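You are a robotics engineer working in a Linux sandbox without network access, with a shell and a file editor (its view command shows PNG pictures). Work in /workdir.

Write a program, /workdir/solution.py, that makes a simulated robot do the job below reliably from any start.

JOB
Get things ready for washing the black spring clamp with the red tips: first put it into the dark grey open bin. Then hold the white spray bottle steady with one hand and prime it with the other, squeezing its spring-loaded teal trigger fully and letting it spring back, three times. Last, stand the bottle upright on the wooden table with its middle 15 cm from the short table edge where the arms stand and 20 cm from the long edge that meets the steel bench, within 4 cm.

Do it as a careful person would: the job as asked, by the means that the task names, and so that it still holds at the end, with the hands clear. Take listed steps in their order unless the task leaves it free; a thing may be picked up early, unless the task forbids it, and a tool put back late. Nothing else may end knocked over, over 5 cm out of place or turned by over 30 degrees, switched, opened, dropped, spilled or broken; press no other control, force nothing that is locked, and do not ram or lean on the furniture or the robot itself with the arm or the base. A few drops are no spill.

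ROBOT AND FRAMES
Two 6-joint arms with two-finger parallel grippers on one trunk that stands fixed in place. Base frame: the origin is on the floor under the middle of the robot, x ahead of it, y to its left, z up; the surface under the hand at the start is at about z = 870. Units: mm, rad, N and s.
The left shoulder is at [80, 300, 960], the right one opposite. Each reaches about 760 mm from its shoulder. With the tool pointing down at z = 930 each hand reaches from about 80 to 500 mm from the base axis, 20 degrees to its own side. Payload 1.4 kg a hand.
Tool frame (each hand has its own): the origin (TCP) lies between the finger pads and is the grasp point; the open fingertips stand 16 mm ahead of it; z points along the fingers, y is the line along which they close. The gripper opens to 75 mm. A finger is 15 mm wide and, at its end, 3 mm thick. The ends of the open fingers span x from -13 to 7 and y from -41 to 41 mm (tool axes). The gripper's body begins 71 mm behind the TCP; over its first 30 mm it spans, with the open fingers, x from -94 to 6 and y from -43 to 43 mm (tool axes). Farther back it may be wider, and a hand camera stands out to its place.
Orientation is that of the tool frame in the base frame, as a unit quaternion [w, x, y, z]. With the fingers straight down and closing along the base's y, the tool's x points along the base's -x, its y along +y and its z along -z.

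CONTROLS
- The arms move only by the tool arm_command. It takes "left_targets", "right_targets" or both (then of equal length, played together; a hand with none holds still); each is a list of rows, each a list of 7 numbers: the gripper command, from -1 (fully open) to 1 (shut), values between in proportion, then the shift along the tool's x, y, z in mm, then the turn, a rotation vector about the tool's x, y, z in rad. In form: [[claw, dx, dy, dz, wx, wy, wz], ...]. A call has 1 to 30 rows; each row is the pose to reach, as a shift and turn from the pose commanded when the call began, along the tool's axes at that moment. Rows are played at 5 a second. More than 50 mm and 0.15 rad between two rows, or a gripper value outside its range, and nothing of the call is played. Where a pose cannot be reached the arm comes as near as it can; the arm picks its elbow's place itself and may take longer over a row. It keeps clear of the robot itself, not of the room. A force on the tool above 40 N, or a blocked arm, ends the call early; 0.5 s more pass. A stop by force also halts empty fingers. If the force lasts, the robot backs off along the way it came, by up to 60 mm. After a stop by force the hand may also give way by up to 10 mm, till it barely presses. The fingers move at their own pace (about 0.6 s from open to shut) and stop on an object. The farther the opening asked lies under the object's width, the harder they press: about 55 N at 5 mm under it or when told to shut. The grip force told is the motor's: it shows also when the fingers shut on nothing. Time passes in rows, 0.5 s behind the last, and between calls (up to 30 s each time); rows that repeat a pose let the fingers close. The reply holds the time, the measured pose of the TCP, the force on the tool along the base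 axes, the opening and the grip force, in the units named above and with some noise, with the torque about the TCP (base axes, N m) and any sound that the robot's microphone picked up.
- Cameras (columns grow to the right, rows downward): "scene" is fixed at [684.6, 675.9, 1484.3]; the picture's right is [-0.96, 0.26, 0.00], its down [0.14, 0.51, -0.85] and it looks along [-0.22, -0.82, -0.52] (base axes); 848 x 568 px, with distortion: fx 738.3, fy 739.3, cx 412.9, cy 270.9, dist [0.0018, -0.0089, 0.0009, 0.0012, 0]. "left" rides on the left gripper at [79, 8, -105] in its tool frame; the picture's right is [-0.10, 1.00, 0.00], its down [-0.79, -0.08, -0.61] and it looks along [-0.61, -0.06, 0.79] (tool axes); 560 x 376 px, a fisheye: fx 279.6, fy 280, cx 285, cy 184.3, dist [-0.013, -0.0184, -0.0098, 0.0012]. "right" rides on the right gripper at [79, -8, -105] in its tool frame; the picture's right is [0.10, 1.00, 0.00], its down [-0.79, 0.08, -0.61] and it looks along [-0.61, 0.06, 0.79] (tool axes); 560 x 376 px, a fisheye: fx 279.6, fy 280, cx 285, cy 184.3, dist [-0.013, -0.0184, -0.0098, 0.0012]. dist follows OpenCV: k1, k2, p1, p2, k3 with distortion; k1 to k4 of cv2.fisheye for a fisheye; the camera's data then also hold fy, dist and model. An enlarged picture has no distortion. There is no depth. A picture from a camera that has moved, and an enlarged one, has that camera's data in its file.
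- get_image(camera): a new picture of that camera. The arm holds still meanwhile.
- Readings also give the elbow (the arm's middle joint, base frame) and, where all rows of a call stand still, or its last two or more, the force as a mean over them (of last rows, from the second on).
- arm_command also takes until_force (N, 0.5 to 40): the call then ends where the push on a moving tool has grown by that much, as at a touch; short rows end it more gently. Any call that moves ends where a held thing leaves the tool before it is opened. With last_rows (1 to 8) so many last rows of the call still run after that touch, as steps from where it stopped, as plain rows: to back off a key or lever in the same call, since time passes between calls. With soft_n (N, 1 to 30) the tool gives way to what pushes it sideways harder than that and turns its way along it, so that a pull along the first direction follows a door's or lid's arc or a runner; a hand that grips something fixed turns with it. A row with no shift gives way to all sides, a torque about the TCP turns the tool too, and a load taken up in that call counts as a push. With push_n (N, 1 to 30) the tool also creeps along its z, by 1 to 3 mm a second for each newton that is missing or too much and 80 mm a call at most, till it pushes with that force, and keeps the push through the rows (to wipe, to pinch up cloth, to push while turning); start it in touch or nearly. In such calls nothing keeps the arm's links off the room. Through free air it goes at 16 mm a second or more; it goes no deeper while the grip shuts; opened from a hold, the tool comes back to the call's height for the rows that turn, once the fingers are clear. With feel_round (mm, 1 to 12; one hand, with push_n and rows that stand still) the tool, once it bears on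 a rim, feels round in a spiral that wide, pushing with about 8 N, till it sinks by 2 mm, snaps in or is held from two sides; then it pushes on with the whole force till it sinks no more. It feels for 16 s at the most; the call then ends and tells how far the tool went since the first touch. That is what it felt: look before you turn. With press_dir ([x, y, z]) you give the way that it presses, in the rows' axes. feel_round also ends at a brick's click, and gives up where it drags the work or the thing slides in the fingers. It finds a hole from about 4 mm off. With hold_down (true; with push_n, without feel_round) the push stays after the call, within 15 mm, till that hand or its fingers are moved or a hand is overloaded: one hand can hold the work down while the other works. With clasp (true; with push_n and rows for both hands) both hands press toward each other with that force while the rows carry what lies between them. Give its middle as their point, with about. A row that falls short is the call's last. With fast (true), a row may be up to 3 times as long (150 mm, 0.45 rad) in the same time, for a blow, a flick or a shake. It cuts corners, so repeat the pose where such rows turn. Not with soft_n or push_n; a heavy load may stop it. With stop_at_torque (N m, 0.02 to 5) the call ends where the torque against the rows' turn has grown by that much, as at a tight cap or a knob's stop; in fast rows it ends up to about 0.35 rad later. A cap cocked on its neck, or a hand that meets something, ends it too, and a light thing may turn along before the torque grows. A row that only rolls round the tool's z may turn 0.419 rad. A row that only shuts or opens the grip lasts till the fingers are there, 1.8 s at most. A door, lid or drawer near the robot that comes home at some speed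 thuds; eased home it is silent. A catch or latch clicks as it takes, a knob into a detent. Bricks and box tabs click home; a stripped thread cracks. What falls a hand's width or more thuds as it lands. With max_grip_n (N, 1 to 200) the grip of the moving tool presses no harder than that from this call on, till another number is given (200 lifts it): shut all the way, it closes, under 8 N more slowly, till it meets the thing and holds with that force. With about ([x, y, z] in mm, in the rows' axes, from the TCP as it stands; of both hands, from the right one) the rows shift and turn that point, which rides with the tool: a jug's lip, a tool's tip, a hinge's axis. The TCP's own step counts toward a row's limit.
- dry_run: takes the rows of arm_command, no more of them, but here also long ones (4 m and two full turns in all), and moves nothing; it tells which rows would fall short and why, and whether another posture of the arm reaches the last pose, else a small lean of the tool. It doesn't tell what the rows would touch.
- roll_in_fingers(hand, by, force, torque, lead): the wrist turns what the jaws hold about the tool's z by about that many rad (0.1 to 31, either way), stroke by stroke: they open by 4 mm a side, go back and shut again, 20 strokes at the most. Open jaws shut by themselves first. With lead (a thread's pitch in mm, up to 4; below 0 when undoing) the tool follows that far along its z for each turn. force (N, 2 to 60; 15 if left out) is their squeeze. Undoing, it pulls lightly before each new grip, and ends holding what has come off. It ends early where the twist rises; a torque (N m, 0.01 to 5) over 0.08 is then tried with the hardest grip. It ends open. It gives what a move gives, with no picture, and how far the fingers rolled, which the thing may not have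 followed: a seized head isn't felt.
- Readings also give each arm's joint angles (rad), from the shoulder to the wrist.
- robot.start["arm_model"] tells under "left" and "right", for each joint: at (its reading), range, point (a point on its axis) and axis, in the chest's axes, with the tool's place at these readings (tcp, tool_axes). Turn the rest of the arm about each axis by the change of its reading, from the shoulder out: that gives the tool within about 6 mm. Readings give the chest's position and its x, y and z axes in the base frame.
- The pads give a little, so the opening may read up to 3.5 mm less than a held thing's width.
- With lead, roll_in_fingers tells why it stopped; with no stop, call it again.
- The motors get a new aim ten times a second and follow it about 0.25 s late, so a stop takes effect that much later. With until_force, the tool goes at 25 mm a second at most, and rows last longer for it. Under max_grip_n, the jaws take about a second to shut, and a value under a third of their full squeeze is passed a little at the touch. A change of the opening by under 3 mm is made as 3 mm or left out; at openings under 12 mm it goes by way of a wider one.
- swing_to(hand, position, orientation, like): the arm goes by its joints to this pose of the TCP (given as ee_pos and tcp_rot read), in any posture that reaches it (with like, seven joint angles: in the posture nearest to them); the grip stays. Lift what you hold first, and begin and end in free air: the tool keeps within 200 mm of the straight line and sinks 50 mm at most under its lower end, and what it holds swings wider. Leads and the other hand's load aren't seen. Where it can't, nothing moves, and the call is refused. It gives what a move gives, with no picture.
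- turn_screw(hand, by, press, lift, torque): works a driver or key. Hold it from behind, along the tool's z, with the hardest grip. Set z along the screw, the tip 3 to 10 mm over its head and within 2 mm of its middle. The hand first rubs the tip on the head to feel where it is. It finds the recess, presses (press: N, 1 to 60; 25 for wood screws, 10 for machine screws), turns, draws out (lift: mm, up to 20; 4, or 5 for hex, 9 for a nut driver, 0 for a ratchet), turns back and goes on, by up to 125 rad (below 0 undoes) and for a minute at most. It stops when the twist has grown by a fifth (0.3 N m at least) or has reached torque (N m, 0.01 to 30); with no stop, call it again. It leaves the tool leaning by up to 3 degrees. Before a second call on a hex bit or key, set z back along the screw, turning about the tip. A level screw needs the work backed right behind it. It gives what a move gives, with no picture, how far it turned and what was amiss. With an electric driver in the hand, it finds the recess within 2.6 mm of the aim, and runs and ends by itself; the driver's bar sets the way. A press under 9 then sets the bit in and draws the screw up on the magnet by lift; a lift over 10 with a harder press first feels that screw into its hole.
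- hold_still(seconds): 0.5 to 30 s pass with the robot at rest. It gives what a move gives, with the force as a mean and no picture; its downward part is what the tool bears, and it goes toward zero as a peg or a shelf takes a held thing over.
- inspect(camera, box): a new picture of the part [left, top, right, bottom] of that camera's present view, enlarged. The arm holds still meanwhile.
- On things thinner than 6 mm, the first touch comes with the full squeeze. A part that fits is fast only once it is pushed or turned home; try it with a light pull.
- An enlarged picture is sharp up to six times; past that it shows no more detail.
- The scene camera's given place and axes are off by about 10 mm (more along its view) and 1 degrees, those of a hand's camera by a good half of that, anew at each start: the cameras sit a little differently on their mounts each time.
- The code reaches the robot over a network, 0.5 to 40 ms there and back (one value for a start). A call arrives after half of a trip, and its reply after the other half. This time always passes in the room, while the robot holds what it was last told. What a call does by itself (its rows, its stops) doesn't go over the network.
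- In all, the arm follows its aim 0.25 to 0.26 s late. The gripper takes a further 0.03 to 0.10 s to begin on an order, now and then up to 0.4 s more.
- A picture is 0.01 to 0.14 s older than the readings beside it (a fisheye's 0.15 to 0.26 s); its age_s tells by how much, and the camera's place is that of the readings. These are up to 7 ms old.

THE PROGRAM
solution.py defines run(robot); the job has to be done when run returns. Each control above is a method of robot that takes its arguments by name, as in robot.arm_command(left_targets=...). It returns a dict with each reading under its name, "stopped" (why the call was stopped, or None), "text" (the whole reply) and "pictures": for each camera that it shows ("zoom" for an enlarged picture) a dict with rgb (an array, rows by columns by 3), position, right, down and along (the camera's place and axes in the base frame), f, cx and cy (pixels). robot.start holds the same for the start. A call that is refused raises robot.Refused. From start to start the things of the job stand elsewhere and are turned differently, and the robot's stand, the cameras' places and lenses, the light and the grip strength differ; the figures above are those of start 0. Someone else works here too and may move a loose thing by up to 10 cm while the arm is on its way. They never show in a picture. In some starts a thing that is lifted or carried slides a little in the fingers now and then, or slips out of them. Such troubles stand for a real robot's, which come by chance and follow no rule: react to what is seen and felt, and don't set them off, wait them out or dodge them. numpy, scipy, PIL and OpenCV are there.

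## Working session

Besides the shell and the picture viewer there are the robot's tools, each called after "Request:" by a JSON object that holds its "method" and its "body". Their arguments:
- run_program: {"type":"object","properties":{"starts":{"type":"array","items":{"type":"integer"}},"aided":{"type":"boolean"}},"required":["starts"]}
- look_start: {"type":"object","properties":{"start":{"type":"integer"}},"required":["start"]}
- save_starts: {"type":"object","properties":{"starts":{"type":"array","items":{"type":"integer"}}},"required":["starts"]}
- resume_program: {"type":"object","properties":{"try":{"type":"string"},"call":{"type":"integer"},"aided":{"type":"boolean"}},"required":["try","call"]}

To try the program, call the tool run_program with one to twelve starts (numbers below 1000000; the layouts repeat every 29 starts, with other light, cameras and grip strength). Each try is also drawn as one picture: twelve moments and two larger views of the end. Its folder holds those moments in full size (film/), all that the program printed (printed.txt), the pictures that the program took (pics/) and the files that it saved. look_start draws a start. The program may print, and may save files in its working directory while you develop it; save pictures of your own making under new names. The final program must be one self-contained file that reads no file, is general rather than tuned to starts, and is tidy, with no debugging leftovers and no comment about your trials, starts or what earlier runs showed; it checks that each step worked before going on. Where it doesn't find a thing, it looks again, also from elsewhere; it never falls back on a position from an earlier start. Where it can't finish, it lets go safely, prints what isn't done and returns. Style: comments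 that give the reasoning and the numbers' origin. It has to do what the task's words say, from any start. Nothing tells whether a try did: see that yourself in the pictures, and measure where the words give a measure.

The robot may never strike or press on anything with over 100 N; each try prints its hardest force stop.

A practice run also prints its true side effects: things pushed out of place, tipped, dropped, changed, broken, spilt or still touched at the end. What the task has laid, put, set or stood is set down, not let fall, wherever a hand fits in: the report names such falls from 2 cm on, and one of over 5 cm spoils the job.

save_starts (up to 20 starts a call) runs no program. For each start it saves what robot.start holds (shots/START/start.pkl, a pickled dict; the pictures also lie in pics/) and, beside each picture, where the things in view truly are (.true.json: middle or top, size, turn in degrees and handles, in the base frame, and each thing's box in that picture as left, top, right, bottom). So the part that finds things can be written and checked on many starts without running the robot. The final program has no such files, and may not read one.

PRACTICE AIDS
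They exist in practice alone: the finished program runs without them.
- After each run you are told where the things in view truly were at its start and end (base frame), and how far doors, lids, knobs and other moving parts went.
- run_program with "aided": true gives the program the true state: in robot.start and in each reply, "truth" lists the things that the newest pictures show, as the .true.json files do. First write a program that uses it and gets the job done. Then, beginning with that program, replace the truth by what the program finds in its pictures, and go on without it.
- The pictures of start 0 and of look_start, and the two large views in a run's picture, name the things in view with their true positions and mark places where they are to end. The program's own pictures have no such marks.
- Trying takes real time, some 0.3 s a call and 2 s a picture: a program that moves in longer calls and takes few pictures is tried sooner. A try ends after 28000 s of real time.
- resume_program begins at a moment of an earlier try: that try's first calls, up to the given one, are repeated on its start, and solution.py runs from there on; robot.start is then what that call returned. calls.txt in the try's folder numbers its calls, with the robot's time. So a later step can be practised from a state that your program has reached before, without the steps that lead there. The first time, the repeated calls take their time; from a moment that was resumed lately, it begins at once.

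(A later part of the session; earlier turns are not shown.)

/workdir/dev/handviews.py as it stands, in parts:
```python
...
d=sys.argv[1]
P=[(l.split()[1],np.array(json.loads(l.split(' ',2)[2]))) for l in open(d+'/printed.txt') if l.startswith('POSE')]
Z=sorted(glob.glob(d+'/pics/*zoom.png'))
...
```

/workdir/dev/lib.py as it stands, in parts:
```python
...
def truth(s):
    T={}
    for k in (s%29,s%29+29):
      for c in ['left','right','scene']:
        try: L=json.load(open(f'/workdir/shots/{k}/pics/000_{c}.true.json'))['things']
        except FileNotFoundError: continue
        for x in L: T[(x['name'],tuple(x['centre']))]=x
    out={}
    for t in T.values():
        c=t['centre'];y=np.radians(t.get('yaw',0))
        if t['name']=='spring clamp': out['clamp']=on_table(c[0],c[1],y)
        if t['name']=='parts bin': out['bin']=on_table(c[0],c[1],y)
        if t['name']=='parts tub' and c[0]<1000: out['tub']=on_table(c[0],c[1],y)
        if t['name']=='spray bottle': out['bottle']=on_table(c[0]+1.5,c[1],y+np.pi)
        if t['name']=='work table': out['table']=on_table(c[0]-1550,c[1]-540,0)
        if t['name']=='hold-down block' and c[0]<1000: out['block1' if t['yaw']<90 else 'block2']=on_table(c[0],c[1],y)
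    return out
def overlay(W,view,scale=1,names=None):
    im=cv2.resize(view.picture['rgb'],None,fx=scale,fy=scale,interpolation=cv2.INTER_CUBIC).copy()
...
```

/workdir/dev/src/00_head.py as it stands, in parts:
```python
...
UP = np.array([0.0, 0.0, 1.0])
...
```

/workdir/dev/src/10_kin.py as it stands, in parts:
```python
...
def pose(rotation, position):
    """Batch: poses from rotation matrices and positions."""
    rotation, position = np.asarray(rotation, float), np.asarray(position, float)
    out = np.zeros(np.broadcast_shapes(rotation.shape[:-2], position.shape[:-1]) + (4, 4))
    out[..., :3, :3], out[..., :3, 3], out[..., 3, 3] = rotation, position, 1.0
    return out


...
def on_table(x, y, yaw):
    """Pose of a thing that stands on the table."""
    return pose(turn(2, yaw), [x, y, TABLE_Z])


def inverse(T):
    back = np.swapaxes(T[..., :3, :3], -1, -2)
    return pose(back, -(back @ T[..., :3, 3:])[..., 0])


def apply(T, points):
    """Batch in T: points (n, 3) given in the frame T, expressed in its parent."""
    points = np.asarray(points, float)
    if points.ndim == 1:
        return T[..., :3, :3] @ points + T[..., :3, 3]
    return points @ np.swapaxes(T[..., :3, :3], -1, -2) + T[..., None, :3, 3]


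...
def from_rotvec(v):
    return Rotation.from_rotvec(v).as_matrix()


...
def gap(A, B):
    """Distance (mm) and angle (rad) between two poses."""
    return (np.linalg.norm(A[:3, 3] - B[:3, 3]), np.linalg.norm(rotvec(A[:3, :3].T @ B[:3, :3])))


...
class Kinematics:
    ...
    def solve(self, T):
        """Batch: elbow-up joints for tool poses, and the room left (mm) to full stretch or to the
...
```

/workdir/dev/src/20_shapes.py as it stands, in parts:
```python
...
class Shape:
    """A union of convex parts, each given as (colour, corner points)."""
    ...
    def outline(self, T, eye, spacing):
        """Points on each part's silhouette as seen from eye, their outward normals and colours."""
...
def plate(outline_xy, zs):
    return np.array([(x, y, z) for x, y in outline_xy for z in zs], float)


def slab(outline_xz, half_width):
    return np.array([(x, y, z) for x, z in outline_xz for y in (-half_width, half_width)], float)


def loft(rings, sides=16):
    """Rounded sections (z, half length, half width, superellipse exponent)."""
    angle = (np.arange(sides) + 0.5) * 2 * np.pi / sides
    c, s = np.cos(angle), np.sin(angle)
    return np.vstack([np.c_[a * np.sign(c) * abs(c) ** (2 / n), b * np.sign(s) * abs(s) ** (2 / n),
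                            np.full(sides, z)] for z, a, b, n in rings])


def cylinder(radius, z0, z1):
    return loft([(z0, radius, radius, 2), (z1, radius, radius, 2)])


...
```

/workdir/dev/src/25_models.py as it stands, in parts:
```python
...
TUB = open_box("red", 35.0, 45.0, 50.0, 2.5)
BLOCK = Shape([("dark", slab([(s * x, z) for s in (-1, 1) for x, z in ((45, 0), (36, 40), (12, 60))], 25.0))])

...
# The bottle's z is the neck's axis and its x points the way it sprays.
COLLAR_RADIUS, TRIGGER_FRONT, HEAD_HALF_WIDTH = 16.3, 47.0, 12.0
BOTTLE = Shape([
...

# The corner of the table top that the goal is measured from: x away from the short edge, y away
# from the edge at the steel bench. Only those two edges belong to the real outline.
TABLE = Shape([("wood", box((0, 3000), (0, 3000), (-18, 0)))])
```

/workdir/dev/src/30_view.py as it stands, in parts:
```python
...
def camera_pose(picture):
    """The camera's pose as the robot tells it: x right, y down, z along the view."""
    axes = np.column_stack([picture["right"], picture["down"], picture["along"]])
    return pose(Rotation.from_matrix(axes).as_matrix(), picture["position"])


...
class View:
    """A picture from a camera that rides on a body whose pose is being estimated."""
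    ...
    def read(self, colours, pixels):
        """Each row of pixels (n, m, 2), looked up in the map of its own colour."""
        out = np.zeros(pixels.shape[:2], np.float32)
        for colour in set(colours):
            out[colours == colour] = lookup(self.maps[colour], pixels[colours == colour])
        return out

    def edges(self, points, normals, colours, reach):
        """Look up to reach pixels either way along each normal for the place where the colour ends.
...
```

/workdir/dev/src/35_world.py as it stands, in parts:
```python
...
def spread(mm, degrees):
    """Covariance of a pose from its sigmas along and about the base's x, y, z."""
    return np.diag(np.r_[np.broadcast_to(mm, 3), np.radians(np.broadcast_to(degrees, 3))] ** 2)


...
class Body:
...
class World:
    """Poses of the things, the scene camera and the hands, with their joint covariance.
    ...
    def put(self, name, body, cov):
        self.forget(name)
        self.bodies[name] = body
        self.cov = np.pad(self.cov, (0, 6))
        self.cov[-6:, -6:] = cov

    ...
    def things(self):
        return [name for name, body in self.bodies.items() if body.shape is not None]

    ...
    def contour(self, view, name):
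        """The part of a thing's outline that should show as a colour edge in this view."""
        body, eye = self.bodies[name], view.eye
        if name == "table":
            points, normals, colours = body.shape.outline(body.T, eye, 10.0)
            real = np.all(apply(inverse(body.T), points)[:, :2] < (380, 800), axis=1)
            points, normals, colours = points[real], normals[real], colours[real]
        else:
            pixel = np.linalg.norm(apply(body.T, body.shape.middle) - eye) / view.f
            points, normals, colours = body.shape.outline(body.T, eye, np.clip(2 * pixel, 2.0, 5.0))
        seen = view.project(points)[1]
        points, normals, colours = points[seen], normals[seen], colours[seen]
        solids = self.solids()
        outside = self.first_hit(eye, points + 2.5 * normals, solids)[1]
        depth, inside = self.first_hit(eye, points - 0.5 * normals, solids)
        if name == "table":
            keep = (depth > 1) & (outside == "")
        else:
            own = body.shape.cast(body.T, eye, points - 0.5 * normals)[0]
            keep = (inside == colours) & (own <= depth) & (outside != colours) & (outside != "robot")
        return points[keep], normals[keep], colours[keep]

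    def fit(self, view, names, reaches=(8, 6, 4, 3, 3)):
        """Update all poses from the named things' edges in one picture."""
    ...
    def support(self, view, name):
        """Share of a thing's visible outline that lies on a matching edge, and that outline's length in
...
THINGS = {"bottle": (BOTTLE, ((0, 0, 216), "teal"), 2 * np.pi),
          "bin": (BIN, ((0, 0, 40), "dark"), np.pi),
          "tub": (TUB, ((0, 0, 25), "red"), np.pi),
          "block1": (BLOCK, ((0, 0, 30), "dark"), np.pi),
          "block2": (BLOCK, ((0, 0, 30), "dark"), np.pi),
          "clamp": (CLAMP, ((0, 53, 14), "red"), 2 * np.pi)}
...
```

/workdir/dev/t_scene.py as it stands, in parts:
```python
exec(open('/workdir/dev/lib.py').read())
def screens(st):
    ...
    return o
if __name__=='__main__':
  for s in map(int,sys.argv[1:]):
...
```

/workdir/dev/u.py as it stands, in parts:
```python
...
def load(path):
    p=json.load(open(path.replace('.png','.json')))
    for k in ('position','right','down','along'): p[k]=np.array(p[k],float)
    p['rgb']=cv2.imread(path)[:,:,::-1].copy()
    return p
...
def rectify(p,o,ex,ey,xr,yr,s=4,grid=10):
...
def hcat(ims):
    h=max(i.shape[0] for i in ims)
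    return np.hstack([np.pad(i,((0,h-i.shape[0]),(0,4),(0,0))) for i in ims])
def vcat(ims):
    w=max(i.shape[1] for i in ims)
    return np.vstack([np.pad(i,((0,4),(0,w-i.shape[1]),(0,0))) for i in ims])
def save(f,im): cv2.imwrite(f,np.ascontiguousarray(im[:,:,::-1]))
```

View /tmp/m.png

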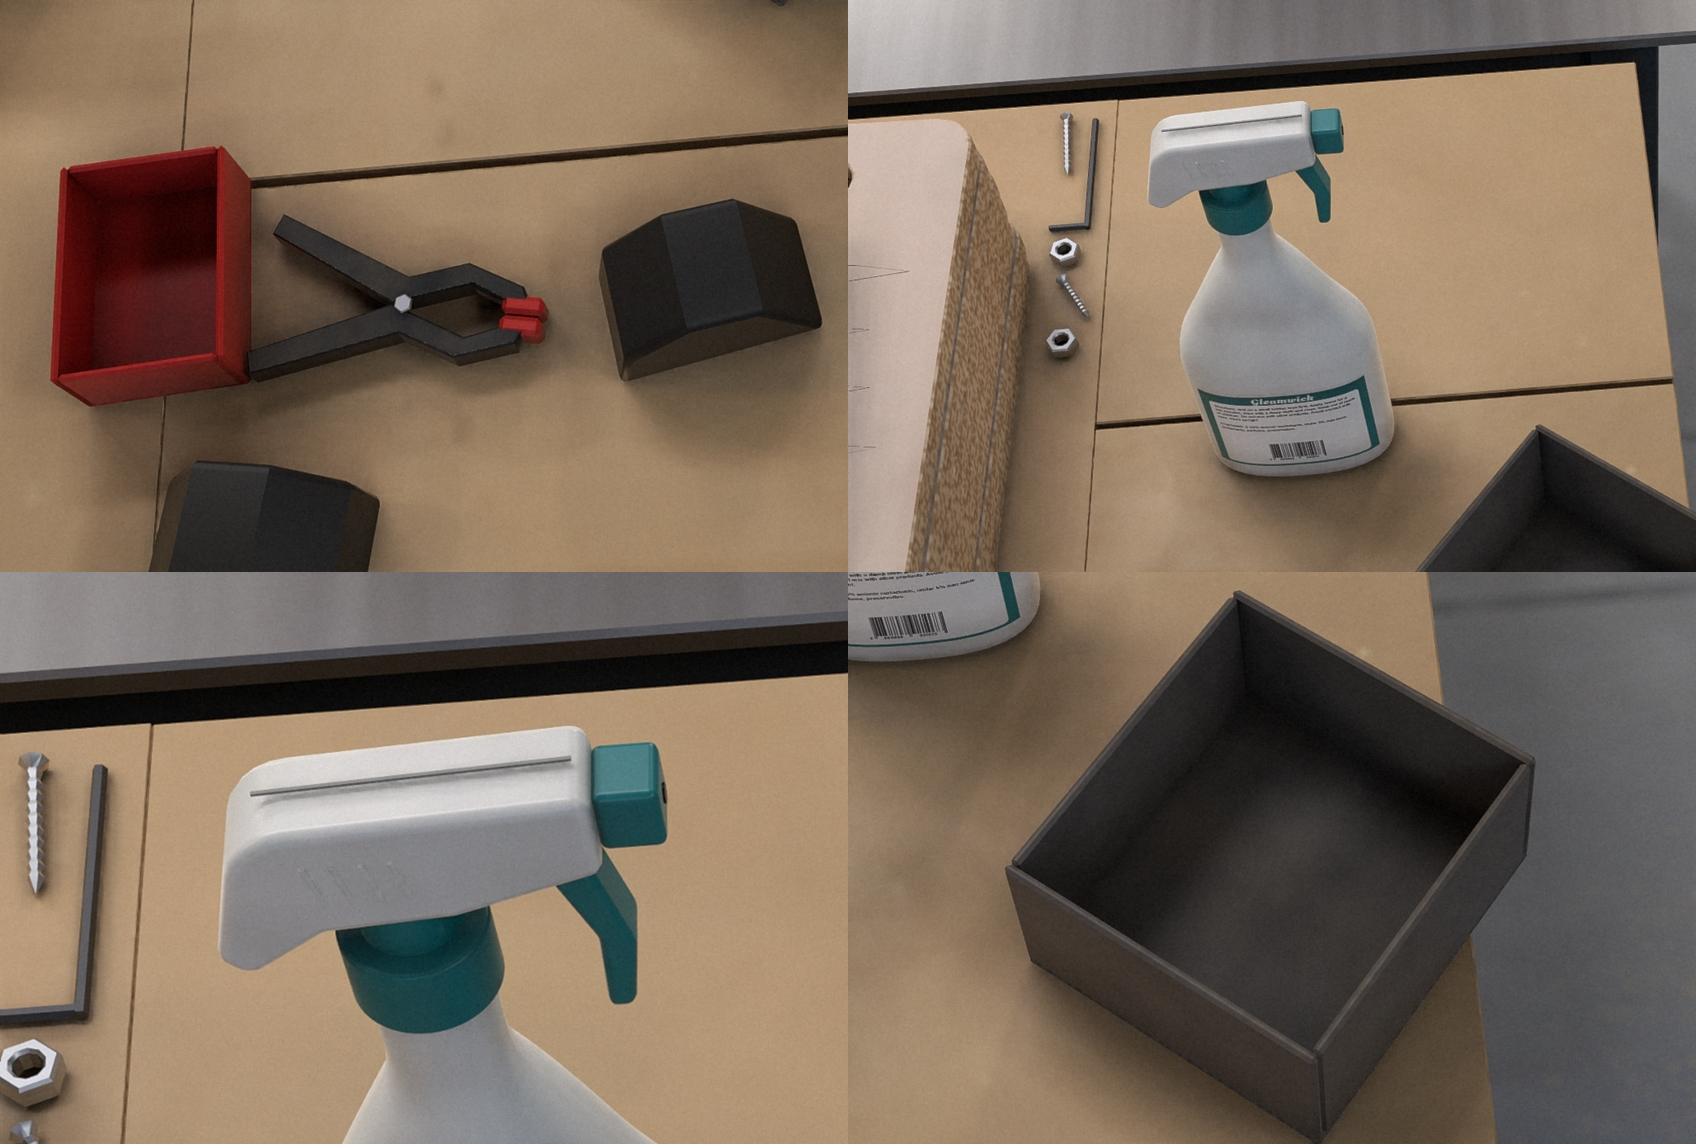

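```bash
cd /workdir; export OMP_NUM_THREADS=1; python - <<'E'
import re
p='dev/src/35_world.py';s=open(p).read()
s=s.replace('''            points, normals, colours = body.shape.outline(body.T, eye, 10.0)
            real = np.all(apply(inverse(body.T), points)[:, :2] < (380, 800), axis=1)
            points, normals, colours = points[real], normals[real], colours[real]
''','''            points, normals, colours = table_edges(body.T, eye)
''')
open(p,'w').write(s)
p='dev/src/25_models.py';s=open(p).read()
s=s.replace('''TABLE = Shape([("wood", box((0, 3000), (0, 3000), (-18, 0)))])
''','''TABLE = Shape([("wood", box((0, 3000), (0, 1000), (-18, 0)))])


def table_edges(T, eye):
    """Like Shape.outline for the table's two edges, as far as no boards lie along them."""
    e = apply(inverse(T), eye)
    points, normals = [], []
    for along, out, length in (((1, 0, 0), (0, -1, 0), 380), ((0, 1, 0), (-1, 0, 0), 800)):
        # From outside, the board's wooden side shows and its lower edge is the outline.
        line = np.arange(5, length, 10)[:, None] * along - UP * (18 if e @ out > 0 else 0)
        across = np.cross(along, line[0] - e)
        across *= np.sign(across @ out if e[2] > 0 else 1) / np.linalg.norm(across)
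        points.append(line)
        normals.append(np.tile(across, (len(line), 1)))
    points = np.vstack(points)
    return apply(T, points), np.vstack(normals) @ T[:3, :3].T, np.full(len(points), "wood")
''')
open(p,'w').write(s)
E
cat > dev/cal.py <<'E'
exec(open('/workdir/dev/t_scene.py').read().split("if __name__")[0])
def calibrated(s,run,use=('bin','tub','clamp','table')):
    """scene camera fitted to the true places; returns world, list of views (scene + zooms)"""
    tr=truth(s);p=load(f'{run}/pics/003_scene.png')
    W=World();cam=Body(camera_pose(p));W.put('scene',cam,spread(10,1));v=View(p,cam,np.eye(4))
    for n,T in tr.items(): W.put(n,Body(T,THINGS[n][0] if n in THINGS else TABLE),spread(.3,.2))
    W.fit(v,[n for n in use if n in W],(20,16,12,8,6,4,3,3))
    V=[v]+[View(z,cam,inverse(camera_pose(p))@camera_pose(z)) for z in (load(f'{run}/pics/00{k}_zoom.png') for k in (4,5,6,7))]
    return W,V
def aspic(v):
    p=dict(v.picture);C=v.camera;p['position']=C[:3,3];p['right'],p['down'],p['along']=C[:3,:3].T;return p
E
cat > /tmp/a.py <<'E'
exec(open('/workdir/dev/cal.py').read())
ims=[];b=[]
for s in (9,12,29,4):
    W,V=calibrated(s,f'/workdir/runs/005_start{s}')
    print(s,{n:np.round(W.support(V[0],n),2) for n in W.things()},gap(W['scene'],camera_pose(V[0].picture)),V[0].eye)
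    T=W['block1'];sg=np.sign(apply(inverse(T),V[0].eye)[1])
    ims.append(rectify(aspic(V[1]),apply(T,[0,25*sg,0]),T[:3,0],UP,(-55,55),(-10,80),s=4))
    T=W['bottle']
    b.append(rectify(aspic(V[2]),apply(T,[0,0,0]),T[:3,0],UP,(-70,70),(-40,290),s=2.5))
save('/tmp/m.png',vcat([hcat(ims),hcat(b)]))
E
python /tmp/a.py
```

```text
9 {'clamp': array([  0.83, 172.  ]), 'bin': array([  0.98, 309.  ]), 'bottle': array([  0.51, 265.  ]), 'table': array([  1., 107.]), 'block1': array([ 0.91, 95.  ]), 'block2': array([ 0.52, 89.  ])} (np.float64(15.877256621173574), np.float64(0.022708103281342908)) [ 578.46  495.51 1804.75]
12 {'clamp': array([  0.94, 111.  ]), 'bin': array([  0.94, 288.  ]), 'bottle': array([  0.42, 253.  ]), 'table': array([  0.41, 117.  ]), 'block1': array([ 0.87, 60.  ]), 'block2': array([ 0.69, 74.  ]), 'tub': array([  0.97, 138.  ])} (np.float64(30.96227309364074), np.float64(0.011513683830299755)) [-126.56 -593.4  1894.46]
29 {'clamp': array([  0.94, 206.  ]), 'bin': array([  0.88, 344.  ]), 'bottle': array([  0.43, 311.  ]), 'table': array([ 1., 52.]), 'block1': array([  0.49, 104.  ]), 'block2': array([ 0.61, 94.  ]), 'tub': array([  0.83, 256.  ])} (np.float64(16.751016976884213), np.float64(0.014111633765270885)) [ 961.91 -463.93 1573.08]
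4 {'clamp': array([  0.79, 148.  ]), 'bin': array([  0.88, 324.  ]), 'bottle': array([  0.77, 278.  ]), 'table': array([  1., 108.]), 'block1': array([ 0.74, 93.  ]), 'block2': array([  0.59, 102.  ]), 'tub': array([  0.96, 164.  ])} (np.float64(20.8697787376517), np.float64(0.016140141941102217)) [ 560.72 1039.99 1678.14]
```

View /tmp/m.png

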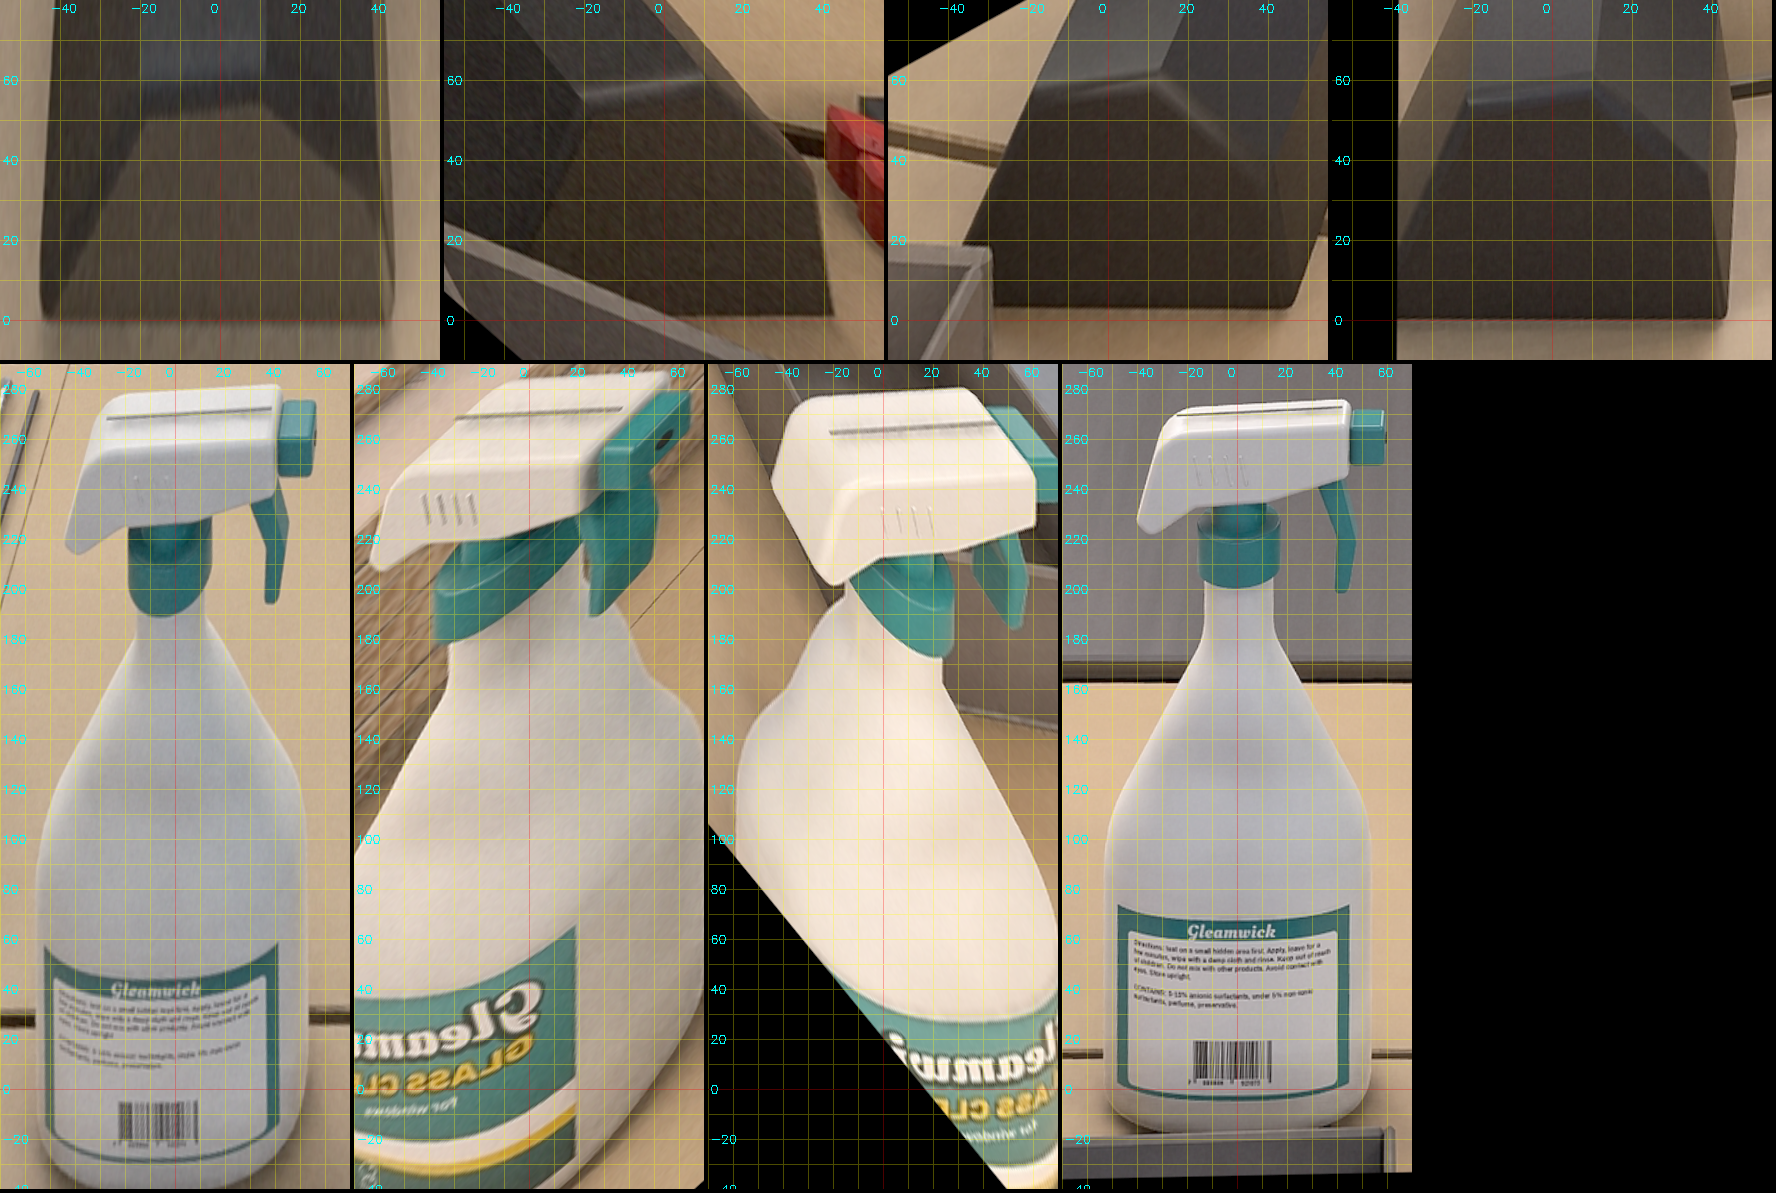

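```bash
cd /workdir; export OMP_NUM_THREADS=1; python - <<'E'
p='dev/src/25_models.py';s=open(p).read()
s=s.replace('''slab([(s * x, z) for s in (-1, 1) for x, z in ((45, 0), (36, 40), (12, 60))], 25.0)''','''slab([(-45, 0), (45, 0), (38, 37), (10, 60), (-21, 55)], 24.5)''')
open(p,'w').write(s)
p='dev/src/35_world.py';s=open(p).read()
s=s.replace('''(BLOCK, ((0, 0, 30), "dark"), np.pi)''','''(BLOCK, ((0, 0, 30), "dark"), 2 * np.pi)''')
open(p,'w').write(s)
p='dev/lib.py';s=open(p).read()
s=s.replace("    return out\ndef overlay","    if 'tub' not in out and 'block2' in out: out['tub']=on_table(out['block2'][0,3]+45,out['block2'][1,3]-110,np.radians(3))\n    if 'block2' not in out and 'block1' in out: out['block2']=on_table(out['block1'][0,3]+190,out['block1'][1,3]+85,np.radians(170))\n    if 'tub' not in out: out['tub']=on_table(out['block2'][0,3]+45,out['block2'][1,3]-110,np.radians(3))\n    return out\ndef overlay")
open(p,'w').write(s)
E
cat > dev/fitshape.py <<'E'
exec(open('/workdir/dev/cal.py').read())
def posed(run):
    out={}
    for l in open(run+'/printed.txt'):
        if l.startswith('POSE'): _,n,m=l.split(' ',2);out.setdefault(n,[]).append(np.array(json.loads(m)))
    return out
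def fit_shape(name,make,p0,sig,sets,iters=8):
    """sets: list of (World,[views]) with one carrier each"""
    keys=list(p0);p=np.array([p0[k] for k in keys],float);pr=p.copy();sg=np.array([sig.get(k,4.) for k in keys])
    for it in range(iters):
        mk=lambda v:make(dict(zip(keys,v)))
        parts=mk(p);sh=Shape(parts);D=[[b[1]-a[1] for a,b in zip(parts,mk(p+.01*e))] for e in np.eye(len(p))]
        H=np.diag(1/sg**2);g=(pr-p)/sg**2;tot=[]
        for W,V,free in sets:
            W.bodies[name].shape=sh;Js=[];os=[];ws=[]
            for v in V:
              for nm in ([name] if v is not V[0] or free else W.things()):
                X,N,C=W.contour(v,nm)
                if len(X)<6: continue
                o,h,px=v.edges(X,N,C,8 if it<4 else 5);T=W[nm];J=np.zeros((len(X),len(p)+6))
                if nm==name:
                  n=N@T[:3,:3];x=apply(inverse(T),X)
                  miss=np.array([abs((n@c.T).max(1)-(n*x).sum(1)) for _,c in parts]);own=miss.argmin(0)
                  for k,(_,c) in enumerate(parts):
                    m=own==k
                    if m.any():
                        hh=n[m]@c.T;wt=np.exp((hh-hh.max(1,keepdims=True))/.05)/(1+np.linalg.norm(x[m][:,None]-c,axis=2));wt/=wt.sum(1,keepdims=True)
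                        for j in range(len(p)): J[m,j]=((n[m]@D[j][k].T)*wt).sum(1)/.01
                  tot.append(o[h>0])
                J[:,-6:]=-np.c_[N,np.cross(X-V[0].carrier.T[:3,3],N)]
                s=np.hypot(.6*px,.4);Js.append(J);os.append(o);ws.append(h/s**2*.3/(1+(o/(s*(3 if it<4 else 1.5)))**2)**1.5)
            J,o,w=np.vstack(Js),np.hstack(os),np.hstack(ws);A=J.T@(w[:,None]*J);b=J.T@(w*o);A[-6:,-6:]+=np.linalg.inv(spread(5,.5))
            Ai=np.linalg.inv(A[-6:,-6:]);H+=A[:-6,:-6]-A[:-6,-6:]@Ai@A[-6:,:-6];g+=b[:-6]-A[:-6,-6:]@Ai@b[-6:];W.tmp=(Ai,A,b)
        d=np.linalg.solve(H,g);p+=d
        for W,V,free in sets:
            Ai,A,b=W.tmp;c=Ai@(b[-6:]-A[-6:,:-6]@d);B=V[0].carrier;B.T=pose(from_rotvec(c[3:])@B.T[:3,:3],B.T[:3,3]+c[:3])
        print(it,'med',np.median(abs(np.hstack(tot))).round(2),'step',abs(d).max().round(2),flush=True)
    sd=np.sqrt(np.diag(np.linalg.inv(H)));print({k:(round(float(a),1),round(float(b),1)) for k,a,b in zip(keys,p,sd)})
    for W,V,free in sets: W.bodies[name].shape=Shape(mk(p))
def bottle(P):
    g=P.get
    return [("white", loft([(0,g('a0'),g('b0'),g('n')),(7,g('a1'),g('b1'),g('n')),(90,g('a1'),g('b1'),g('n')),(110,g('a2'),g('b2'),g('n')),(125,g('a3'),g('b3'),g('n3')),(180,g('r'),g('r'),2)],24)),
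    ("white", cylinder(g('rn'),178,207)),("teal", cylinder(g('rc'),g('c0'),g('c1'))),("teal", cylinder(g('rs'),225,238)),
    ("white", slab([(-30,237),(12,g('h0')),(g('hx'),g('h1')),(g('hx'),g('h2')-4),(g('hx')-4,g('h2')),(g('h3x'),g('h3')),(g('h4x'),260)],g('hw'))),
    ("white", slab([(g('t0'),230),(-34,g('t1')),(g('t2'),237),(-22,262),(g('h4x'),259)],g('hw'))),
    ("teal", box((45,g('nx')),(-g('nw'),g('nw')),(g('n0'),g('n1')))),
    ("teal", slab([(g('g0'),244),(g('g1'),246),(g('g2'),g('gz')),(g('g3'),g('gz')+2)],g('gw'))),
    ("teal", slab([(g('g2'),g('gz')),(g('g3'),g('gz')+2),(g('g4'),g('gb')),(g('g5'),g('gb'))],g('gw')))]
if __name__=='__main__':
    sets=[]
    for s in (9,12,29,4):
        W,V=calibrated(s,f'/workdir/runs/005_start{s}',('bin','tub','clamp','table','block1','block2'));sets.append((W,V[:1]+V[2:4],False))
    fit_shape('bottle',bottle,dict(a0=48,b0=25,a1=53.5,b1=29,a2=51,b2=28,a3=45,b3=27,n=3,n3=2.8,r=14.5,rn=13.8,rc=16.5,c0=206.5,c1=225.5,rs=11,h0=238,h1=249,h2=270,hx=45,h3x=-22,h3=267,h4x=-31,hw=14,t0=-39.5,t1=225.5,t2=-17,nx=58.5,nw=8,n0=252,n1=267,g0=32,g1=41,g2=47,g3=39.5,g4=39,g5=44.5,gz=219,gb=200,gw=7),dict(n=.7,n3=.7),sets)
    save('/tmp/m.png',vcat([hcat([overlay(W,v,.8 ,['bottle']) for v in V[1:]]) for W,V,_ in sets]))
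E
python dev/fitshape.py
```

```text
0 med 1.45 step 4.86
1 med 0.63 step 1.49
2 med 0.33 step 3.3
3 med 0.32 step 1.52
4 med 0.29 step 1.77
5 med 0.27 step 3.12
6 med 0.27 step 0.46
7 med 0.27 step 0.64
{'a0': (47.3, 0.7), 'b0': (26.0, 0.3), 'a1': (52.6, 0.1), 'b1': (30.0, 0.3), 'a2': (50.9, 0.2), 'b2': (27.7, 0.5), 'a3': (43.5, 1.9), 'b3': (26.4, 1.2), 'n': (2.6, 0.0), 'n3': (2.3, 0.4), 'r': (15.1, 0.1), 'rn': (13.9, 0.1), 'rc': (16.3, 0.1), 'c0': (208.8, 0.2), 'c1': (227.2, 0.3), 'rs': (12.0, 0.6), 'h0': (240.4, 0.3), 'h1': (250.5, 0.3), 'h2': (271.0, 0.2), 'hx': (44.3, 0.2), 'h3x': (-22.5, 0.8), 'h3': (267.1, 0.3), 'h4x': (-32.2, 0.1), 'hw': (11.1, 0.1), 't0': (-39.2, 0.2), 't1': (227.2, 0.4), 't2': (-17.2, 0.4), 'nx': (57.7, 0.1), 'nw': (7.4, 0.1), 'n0': (253.2, 0.2), 'n1': (268.1, 0.2), 'g0': (32.4, 0.4), 'g1': (39.5, 0.6), 'g2': (47.1, 0.1), 'g3': (39.6, 0.2), 'g4': (38.9, 0.2), 'g5': (43.4, 0.4), 'gz': (221.3, 0.5), 'gb': (201.9, 0.3), 'gw': (6.3, 0.1)}
```

View /tmp/m.png

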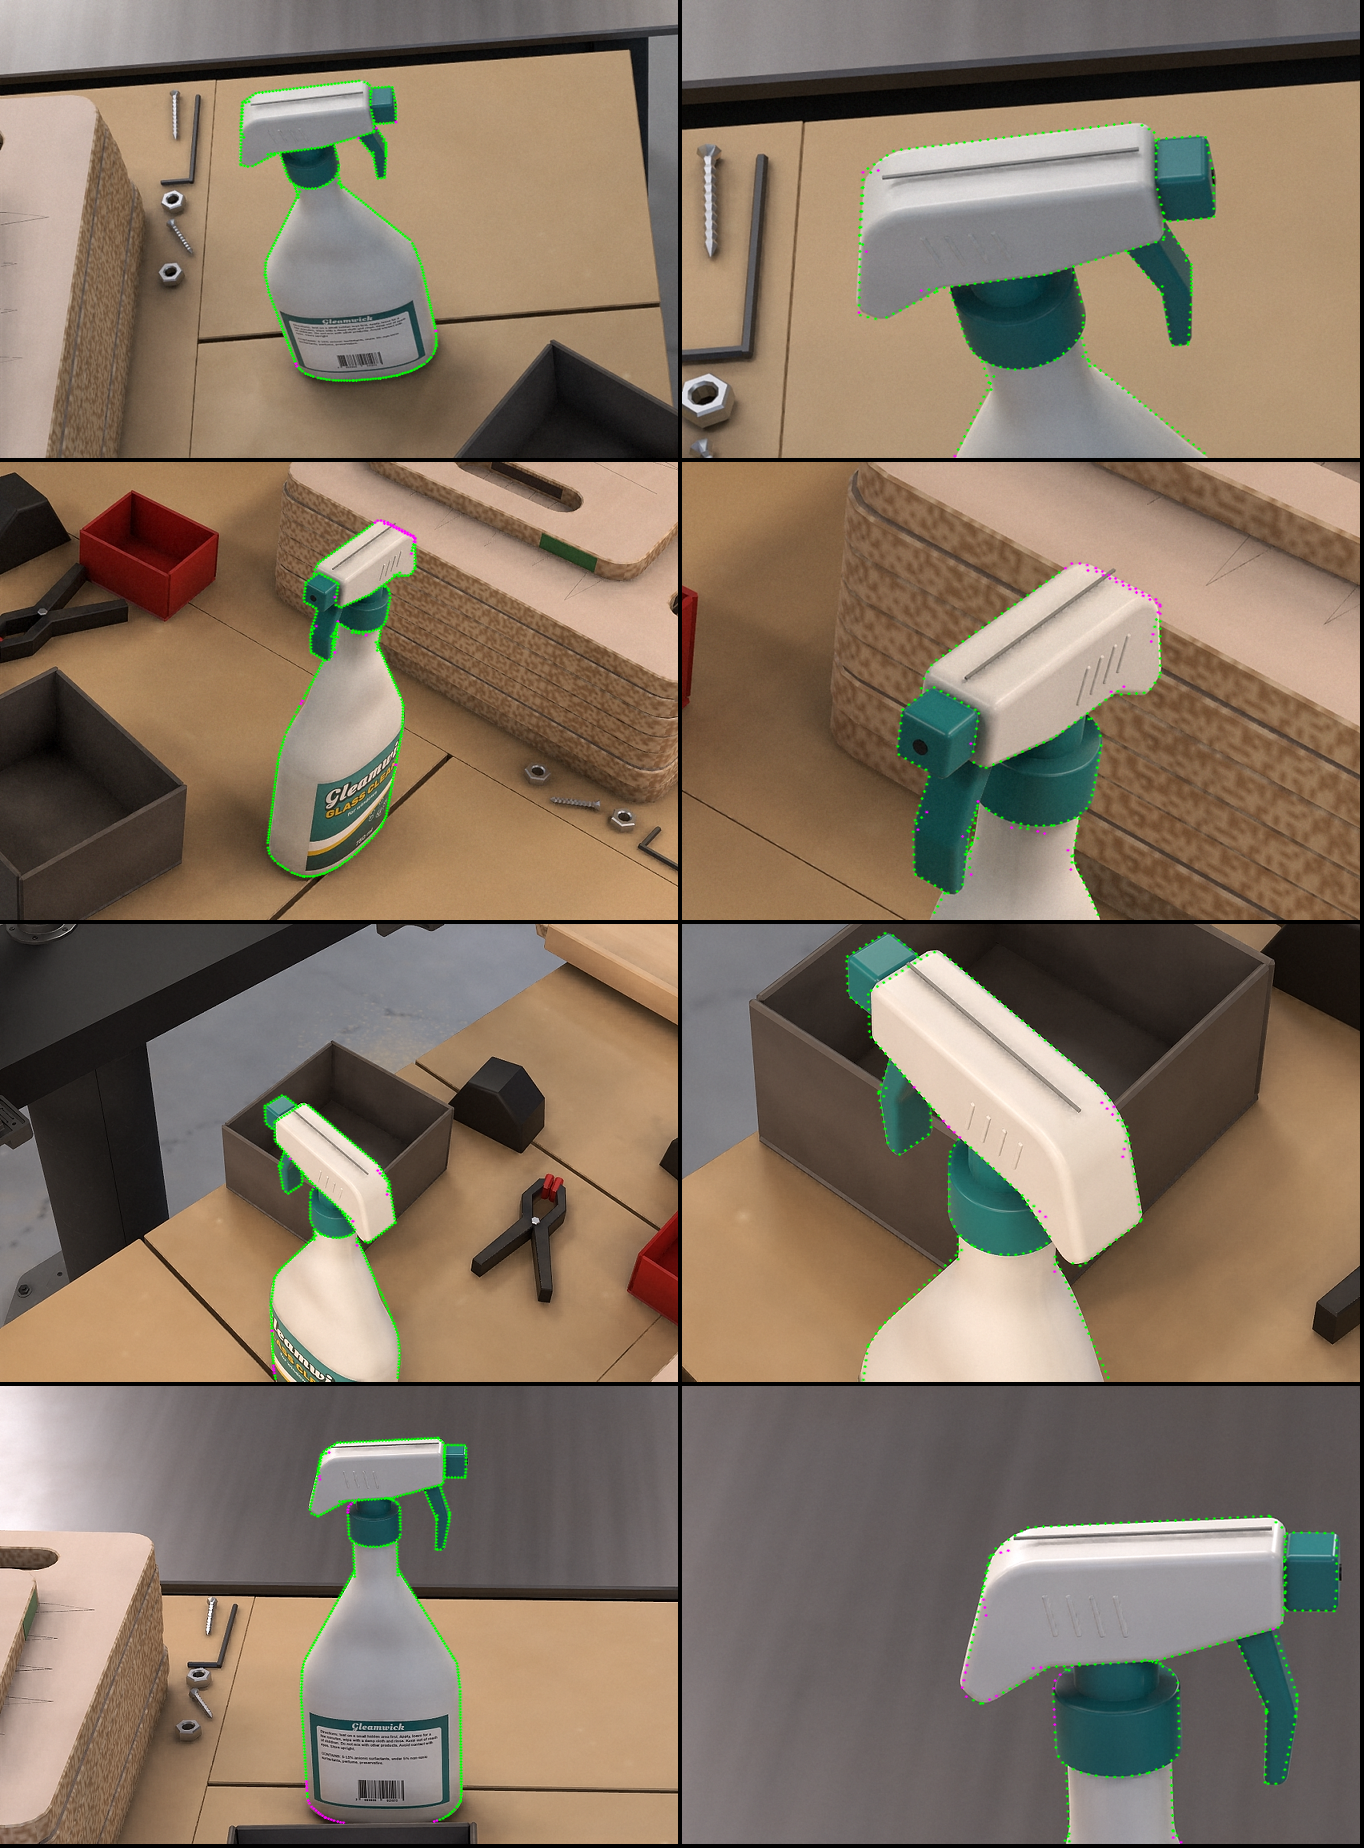

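```bash
cd /workdir; export OMP_NUM_THREADS=1; python - <<'E'
p='dev/src/25_models.py';s=open(p).read()
a=s.index('COLLAR_RADIUS, TRIGGER_FRONT');b=s.index('# The corner of the table')
s=s[:a]+'''COLLAR_RADIUS, TRIGGER_FRONT, HEAD_HALF_WIDTH = 16.3, 47.0, 11.2
BOTTLE = Shape([
    ("white", loft([(0, 47.3, 26, 2.6), (7, 52.6, 29.7, 2.6), (90, 52.6, 29.7, 2.6), (110, 50.9, 27.7, 2.6),
                    (125, 43.5, 26.4, 2.3), (180, 15.1, 15.1, 2)], 24)),
    ("white", cylinder(13.9, 178, 209)),
    ("teal", cylinder(COLLAR_RADIUS, 208.5, 227)),
    ("teal", cylinder(12, 226, 240)),
    ("white", slab([(-30, 237), (12, 240), (44.3, 250), (44.3, 267), (40, 270.7), (-22.5, 267), (-31, 260)], HEAD_HALF_WIDTH)),
    ("white", slab([(-39.2, 230), (-34, 227), (-17, 237), (-22, 262), (-31.5, 259)], HEAD_HALF_WIDTH)),
    ("teal", box((44.5, 57.7), (-7.4, 7.4), (253, 268))),
    ("teal", slab([(32, 246), (39, 248), (TRIGGER_FRONT, 221), (39.6, 223)], 6.3)),
    ("teal", slab([(TRIGGER_FRONT, 221), (39.6, 223), (38.9, 201.7), (43.4, 201.7)], 6.3))])

'''+s[b:]
open(p,'w').write(s)
E
cat > /tmp/a.py <<'E'
exec(open('/workdir/dev/fitshape.py').read().split("if __name__")[0])
def clamp(P):
    g=P.get
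    return [(c, plate([(s*x,y) for x,y in o],zs)) for s in (-1,1) for c,o,zs in (
    ("dark",((g('ax'),g('ay')),(g('bx'),g('by')),(0,g('cy')),(0,1),(g('w'),1)),(g('z0'),g('z1'))),
    ("dark",((g('w'),1),(0,1),(g('ix'),4),(g('jx'),28),(g('kx'),g('ky'))),(g('z0'),g('z1'))),
    ("dark",((g('kx'),g('ky')),(g('jx'),28),(g('lx'),44),(5,g('my')),(g('nx'),g('ny'))),(g('z0'),g('z1'))),
    ("red",((.7,g('r0')),(g('rx'),g('r0')),(g('rx2'),g('r1')),(.7,g('r1'))),(g('rz0'),g('rz1'))))]
def block(P):
    g=P.get
    return [("dark",slab([(g('a'),0),(g('b'),0),(g('cx'),g('cz')),(g('dx'),g('dz')),(g('ex'),g('ez'))],g('w')))]
def obox(col):
    def f(P):
        a,b,h,wall=P['a'],P['b'],P['h'],3
        return [(col,q) for q in [box((s*a,s*(a-wall)),(-b,b),(0,h)) for s in(-1,1)]+[box((-a,a),(s*b,s*(b-wall)),(0,h)) for s in(-1,1)]+[box((-a,a),(-b,b),(0,wall))]]
    return f
S=[calibrated(s,f'/workdir/runs/005_start{s}',('bin','tub','clamp','table','block1','block2','bottle')) for s in (9,12,29,4)]
fit_shape('bin',obox('dark'),dict(a=75,b=70,h=80),{},[(W,[V[0],V[4]],False) for W,V in S],5)
fit_shape('tub',obox('red'),dict(a=35,b=45,h=50),{},[(W,V[:2],False) for W,V in S],5)
fit_shape('block1',block,dict(a=-45,b=45,cx=38,cz=37,dx=10,dz=60,ex=-21,ez=55,w=24.5),{},[(W,V[:2],False) for W,V in S],6)
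fit_shape('clamp',clamp,dict(ax=33.5,ay=-58,bx=25,by=-61,cy=-4,w=12,z0=1,z1=17,ix=2,jx=12,kx=20,ky=26,lx=5,my=53,nx=13,ny=50,r0=45,rx=7,rx2=8,r1=61,rz0=0,rz1=18),{k:2. for k in 'ax ay bx by cy w z0 z1 ix jx kx ky lx my nx ny r0 rx rx2 r1 rz0 rz1'.split()},[(W,V[:2],False) for W,V in S])
o=[overlay(W,V[1],1) for W,V in S]
save('/tmp/m.png',vcat([hcat(o[:2]),hcat(o[2:])]))
E
python /tmp/a.py | grep -v step
```

```text
{'a': (74.4, 0.1), 'b': (69.7, 0.1), 'h': (77.7, 0.2)}
{'a': (34.7, 0.1), 'b': (44.6, 0.1), 'h': (48.6, 0.2)}
{'a': (-45.4, 0.2), 'b': (44.4, 0.2), 'cx': (38.6, 0.4), 'cz': (34.6, 0.6), 'dx': (11.0, 0.8), 'dz': (58.6, 0.6), 'ex': (-20.0, 0.4), 'ez': (54.1, 0.8), 'w': (24.0, 0.1)}
{'ax': (34.2, 0.1), 'ay': (-59.1, 0.3), 'bx': (24.9, 0.2), 'by': (-61.8, 0.3), 'cy': (-4.1, 0.6), 'w': (12.1, 0.2), 'z0': (-0.1, 0.2), 'z1': (16.2, 0.2), 'ix': (2.0, 2.0), 'jx': (11.1, 0.6), 'kx': (19.9, 0.1), 'ky': (26.2, 0.3), 'lx': (6.3, 0.5), 'my': (54.0, 1.1), 'nx': (12.3, 0.7), 'ny': (50.9, 0.7), 'r0': (43.6, 0.3), 'rx': (6.7, 0.3), 'rx2': (7.7, 0.3), 'r1': (60.3, 0.2), 'rz0': (0.4, 0.4), 'rz1': (16.4, 0.3)}
```

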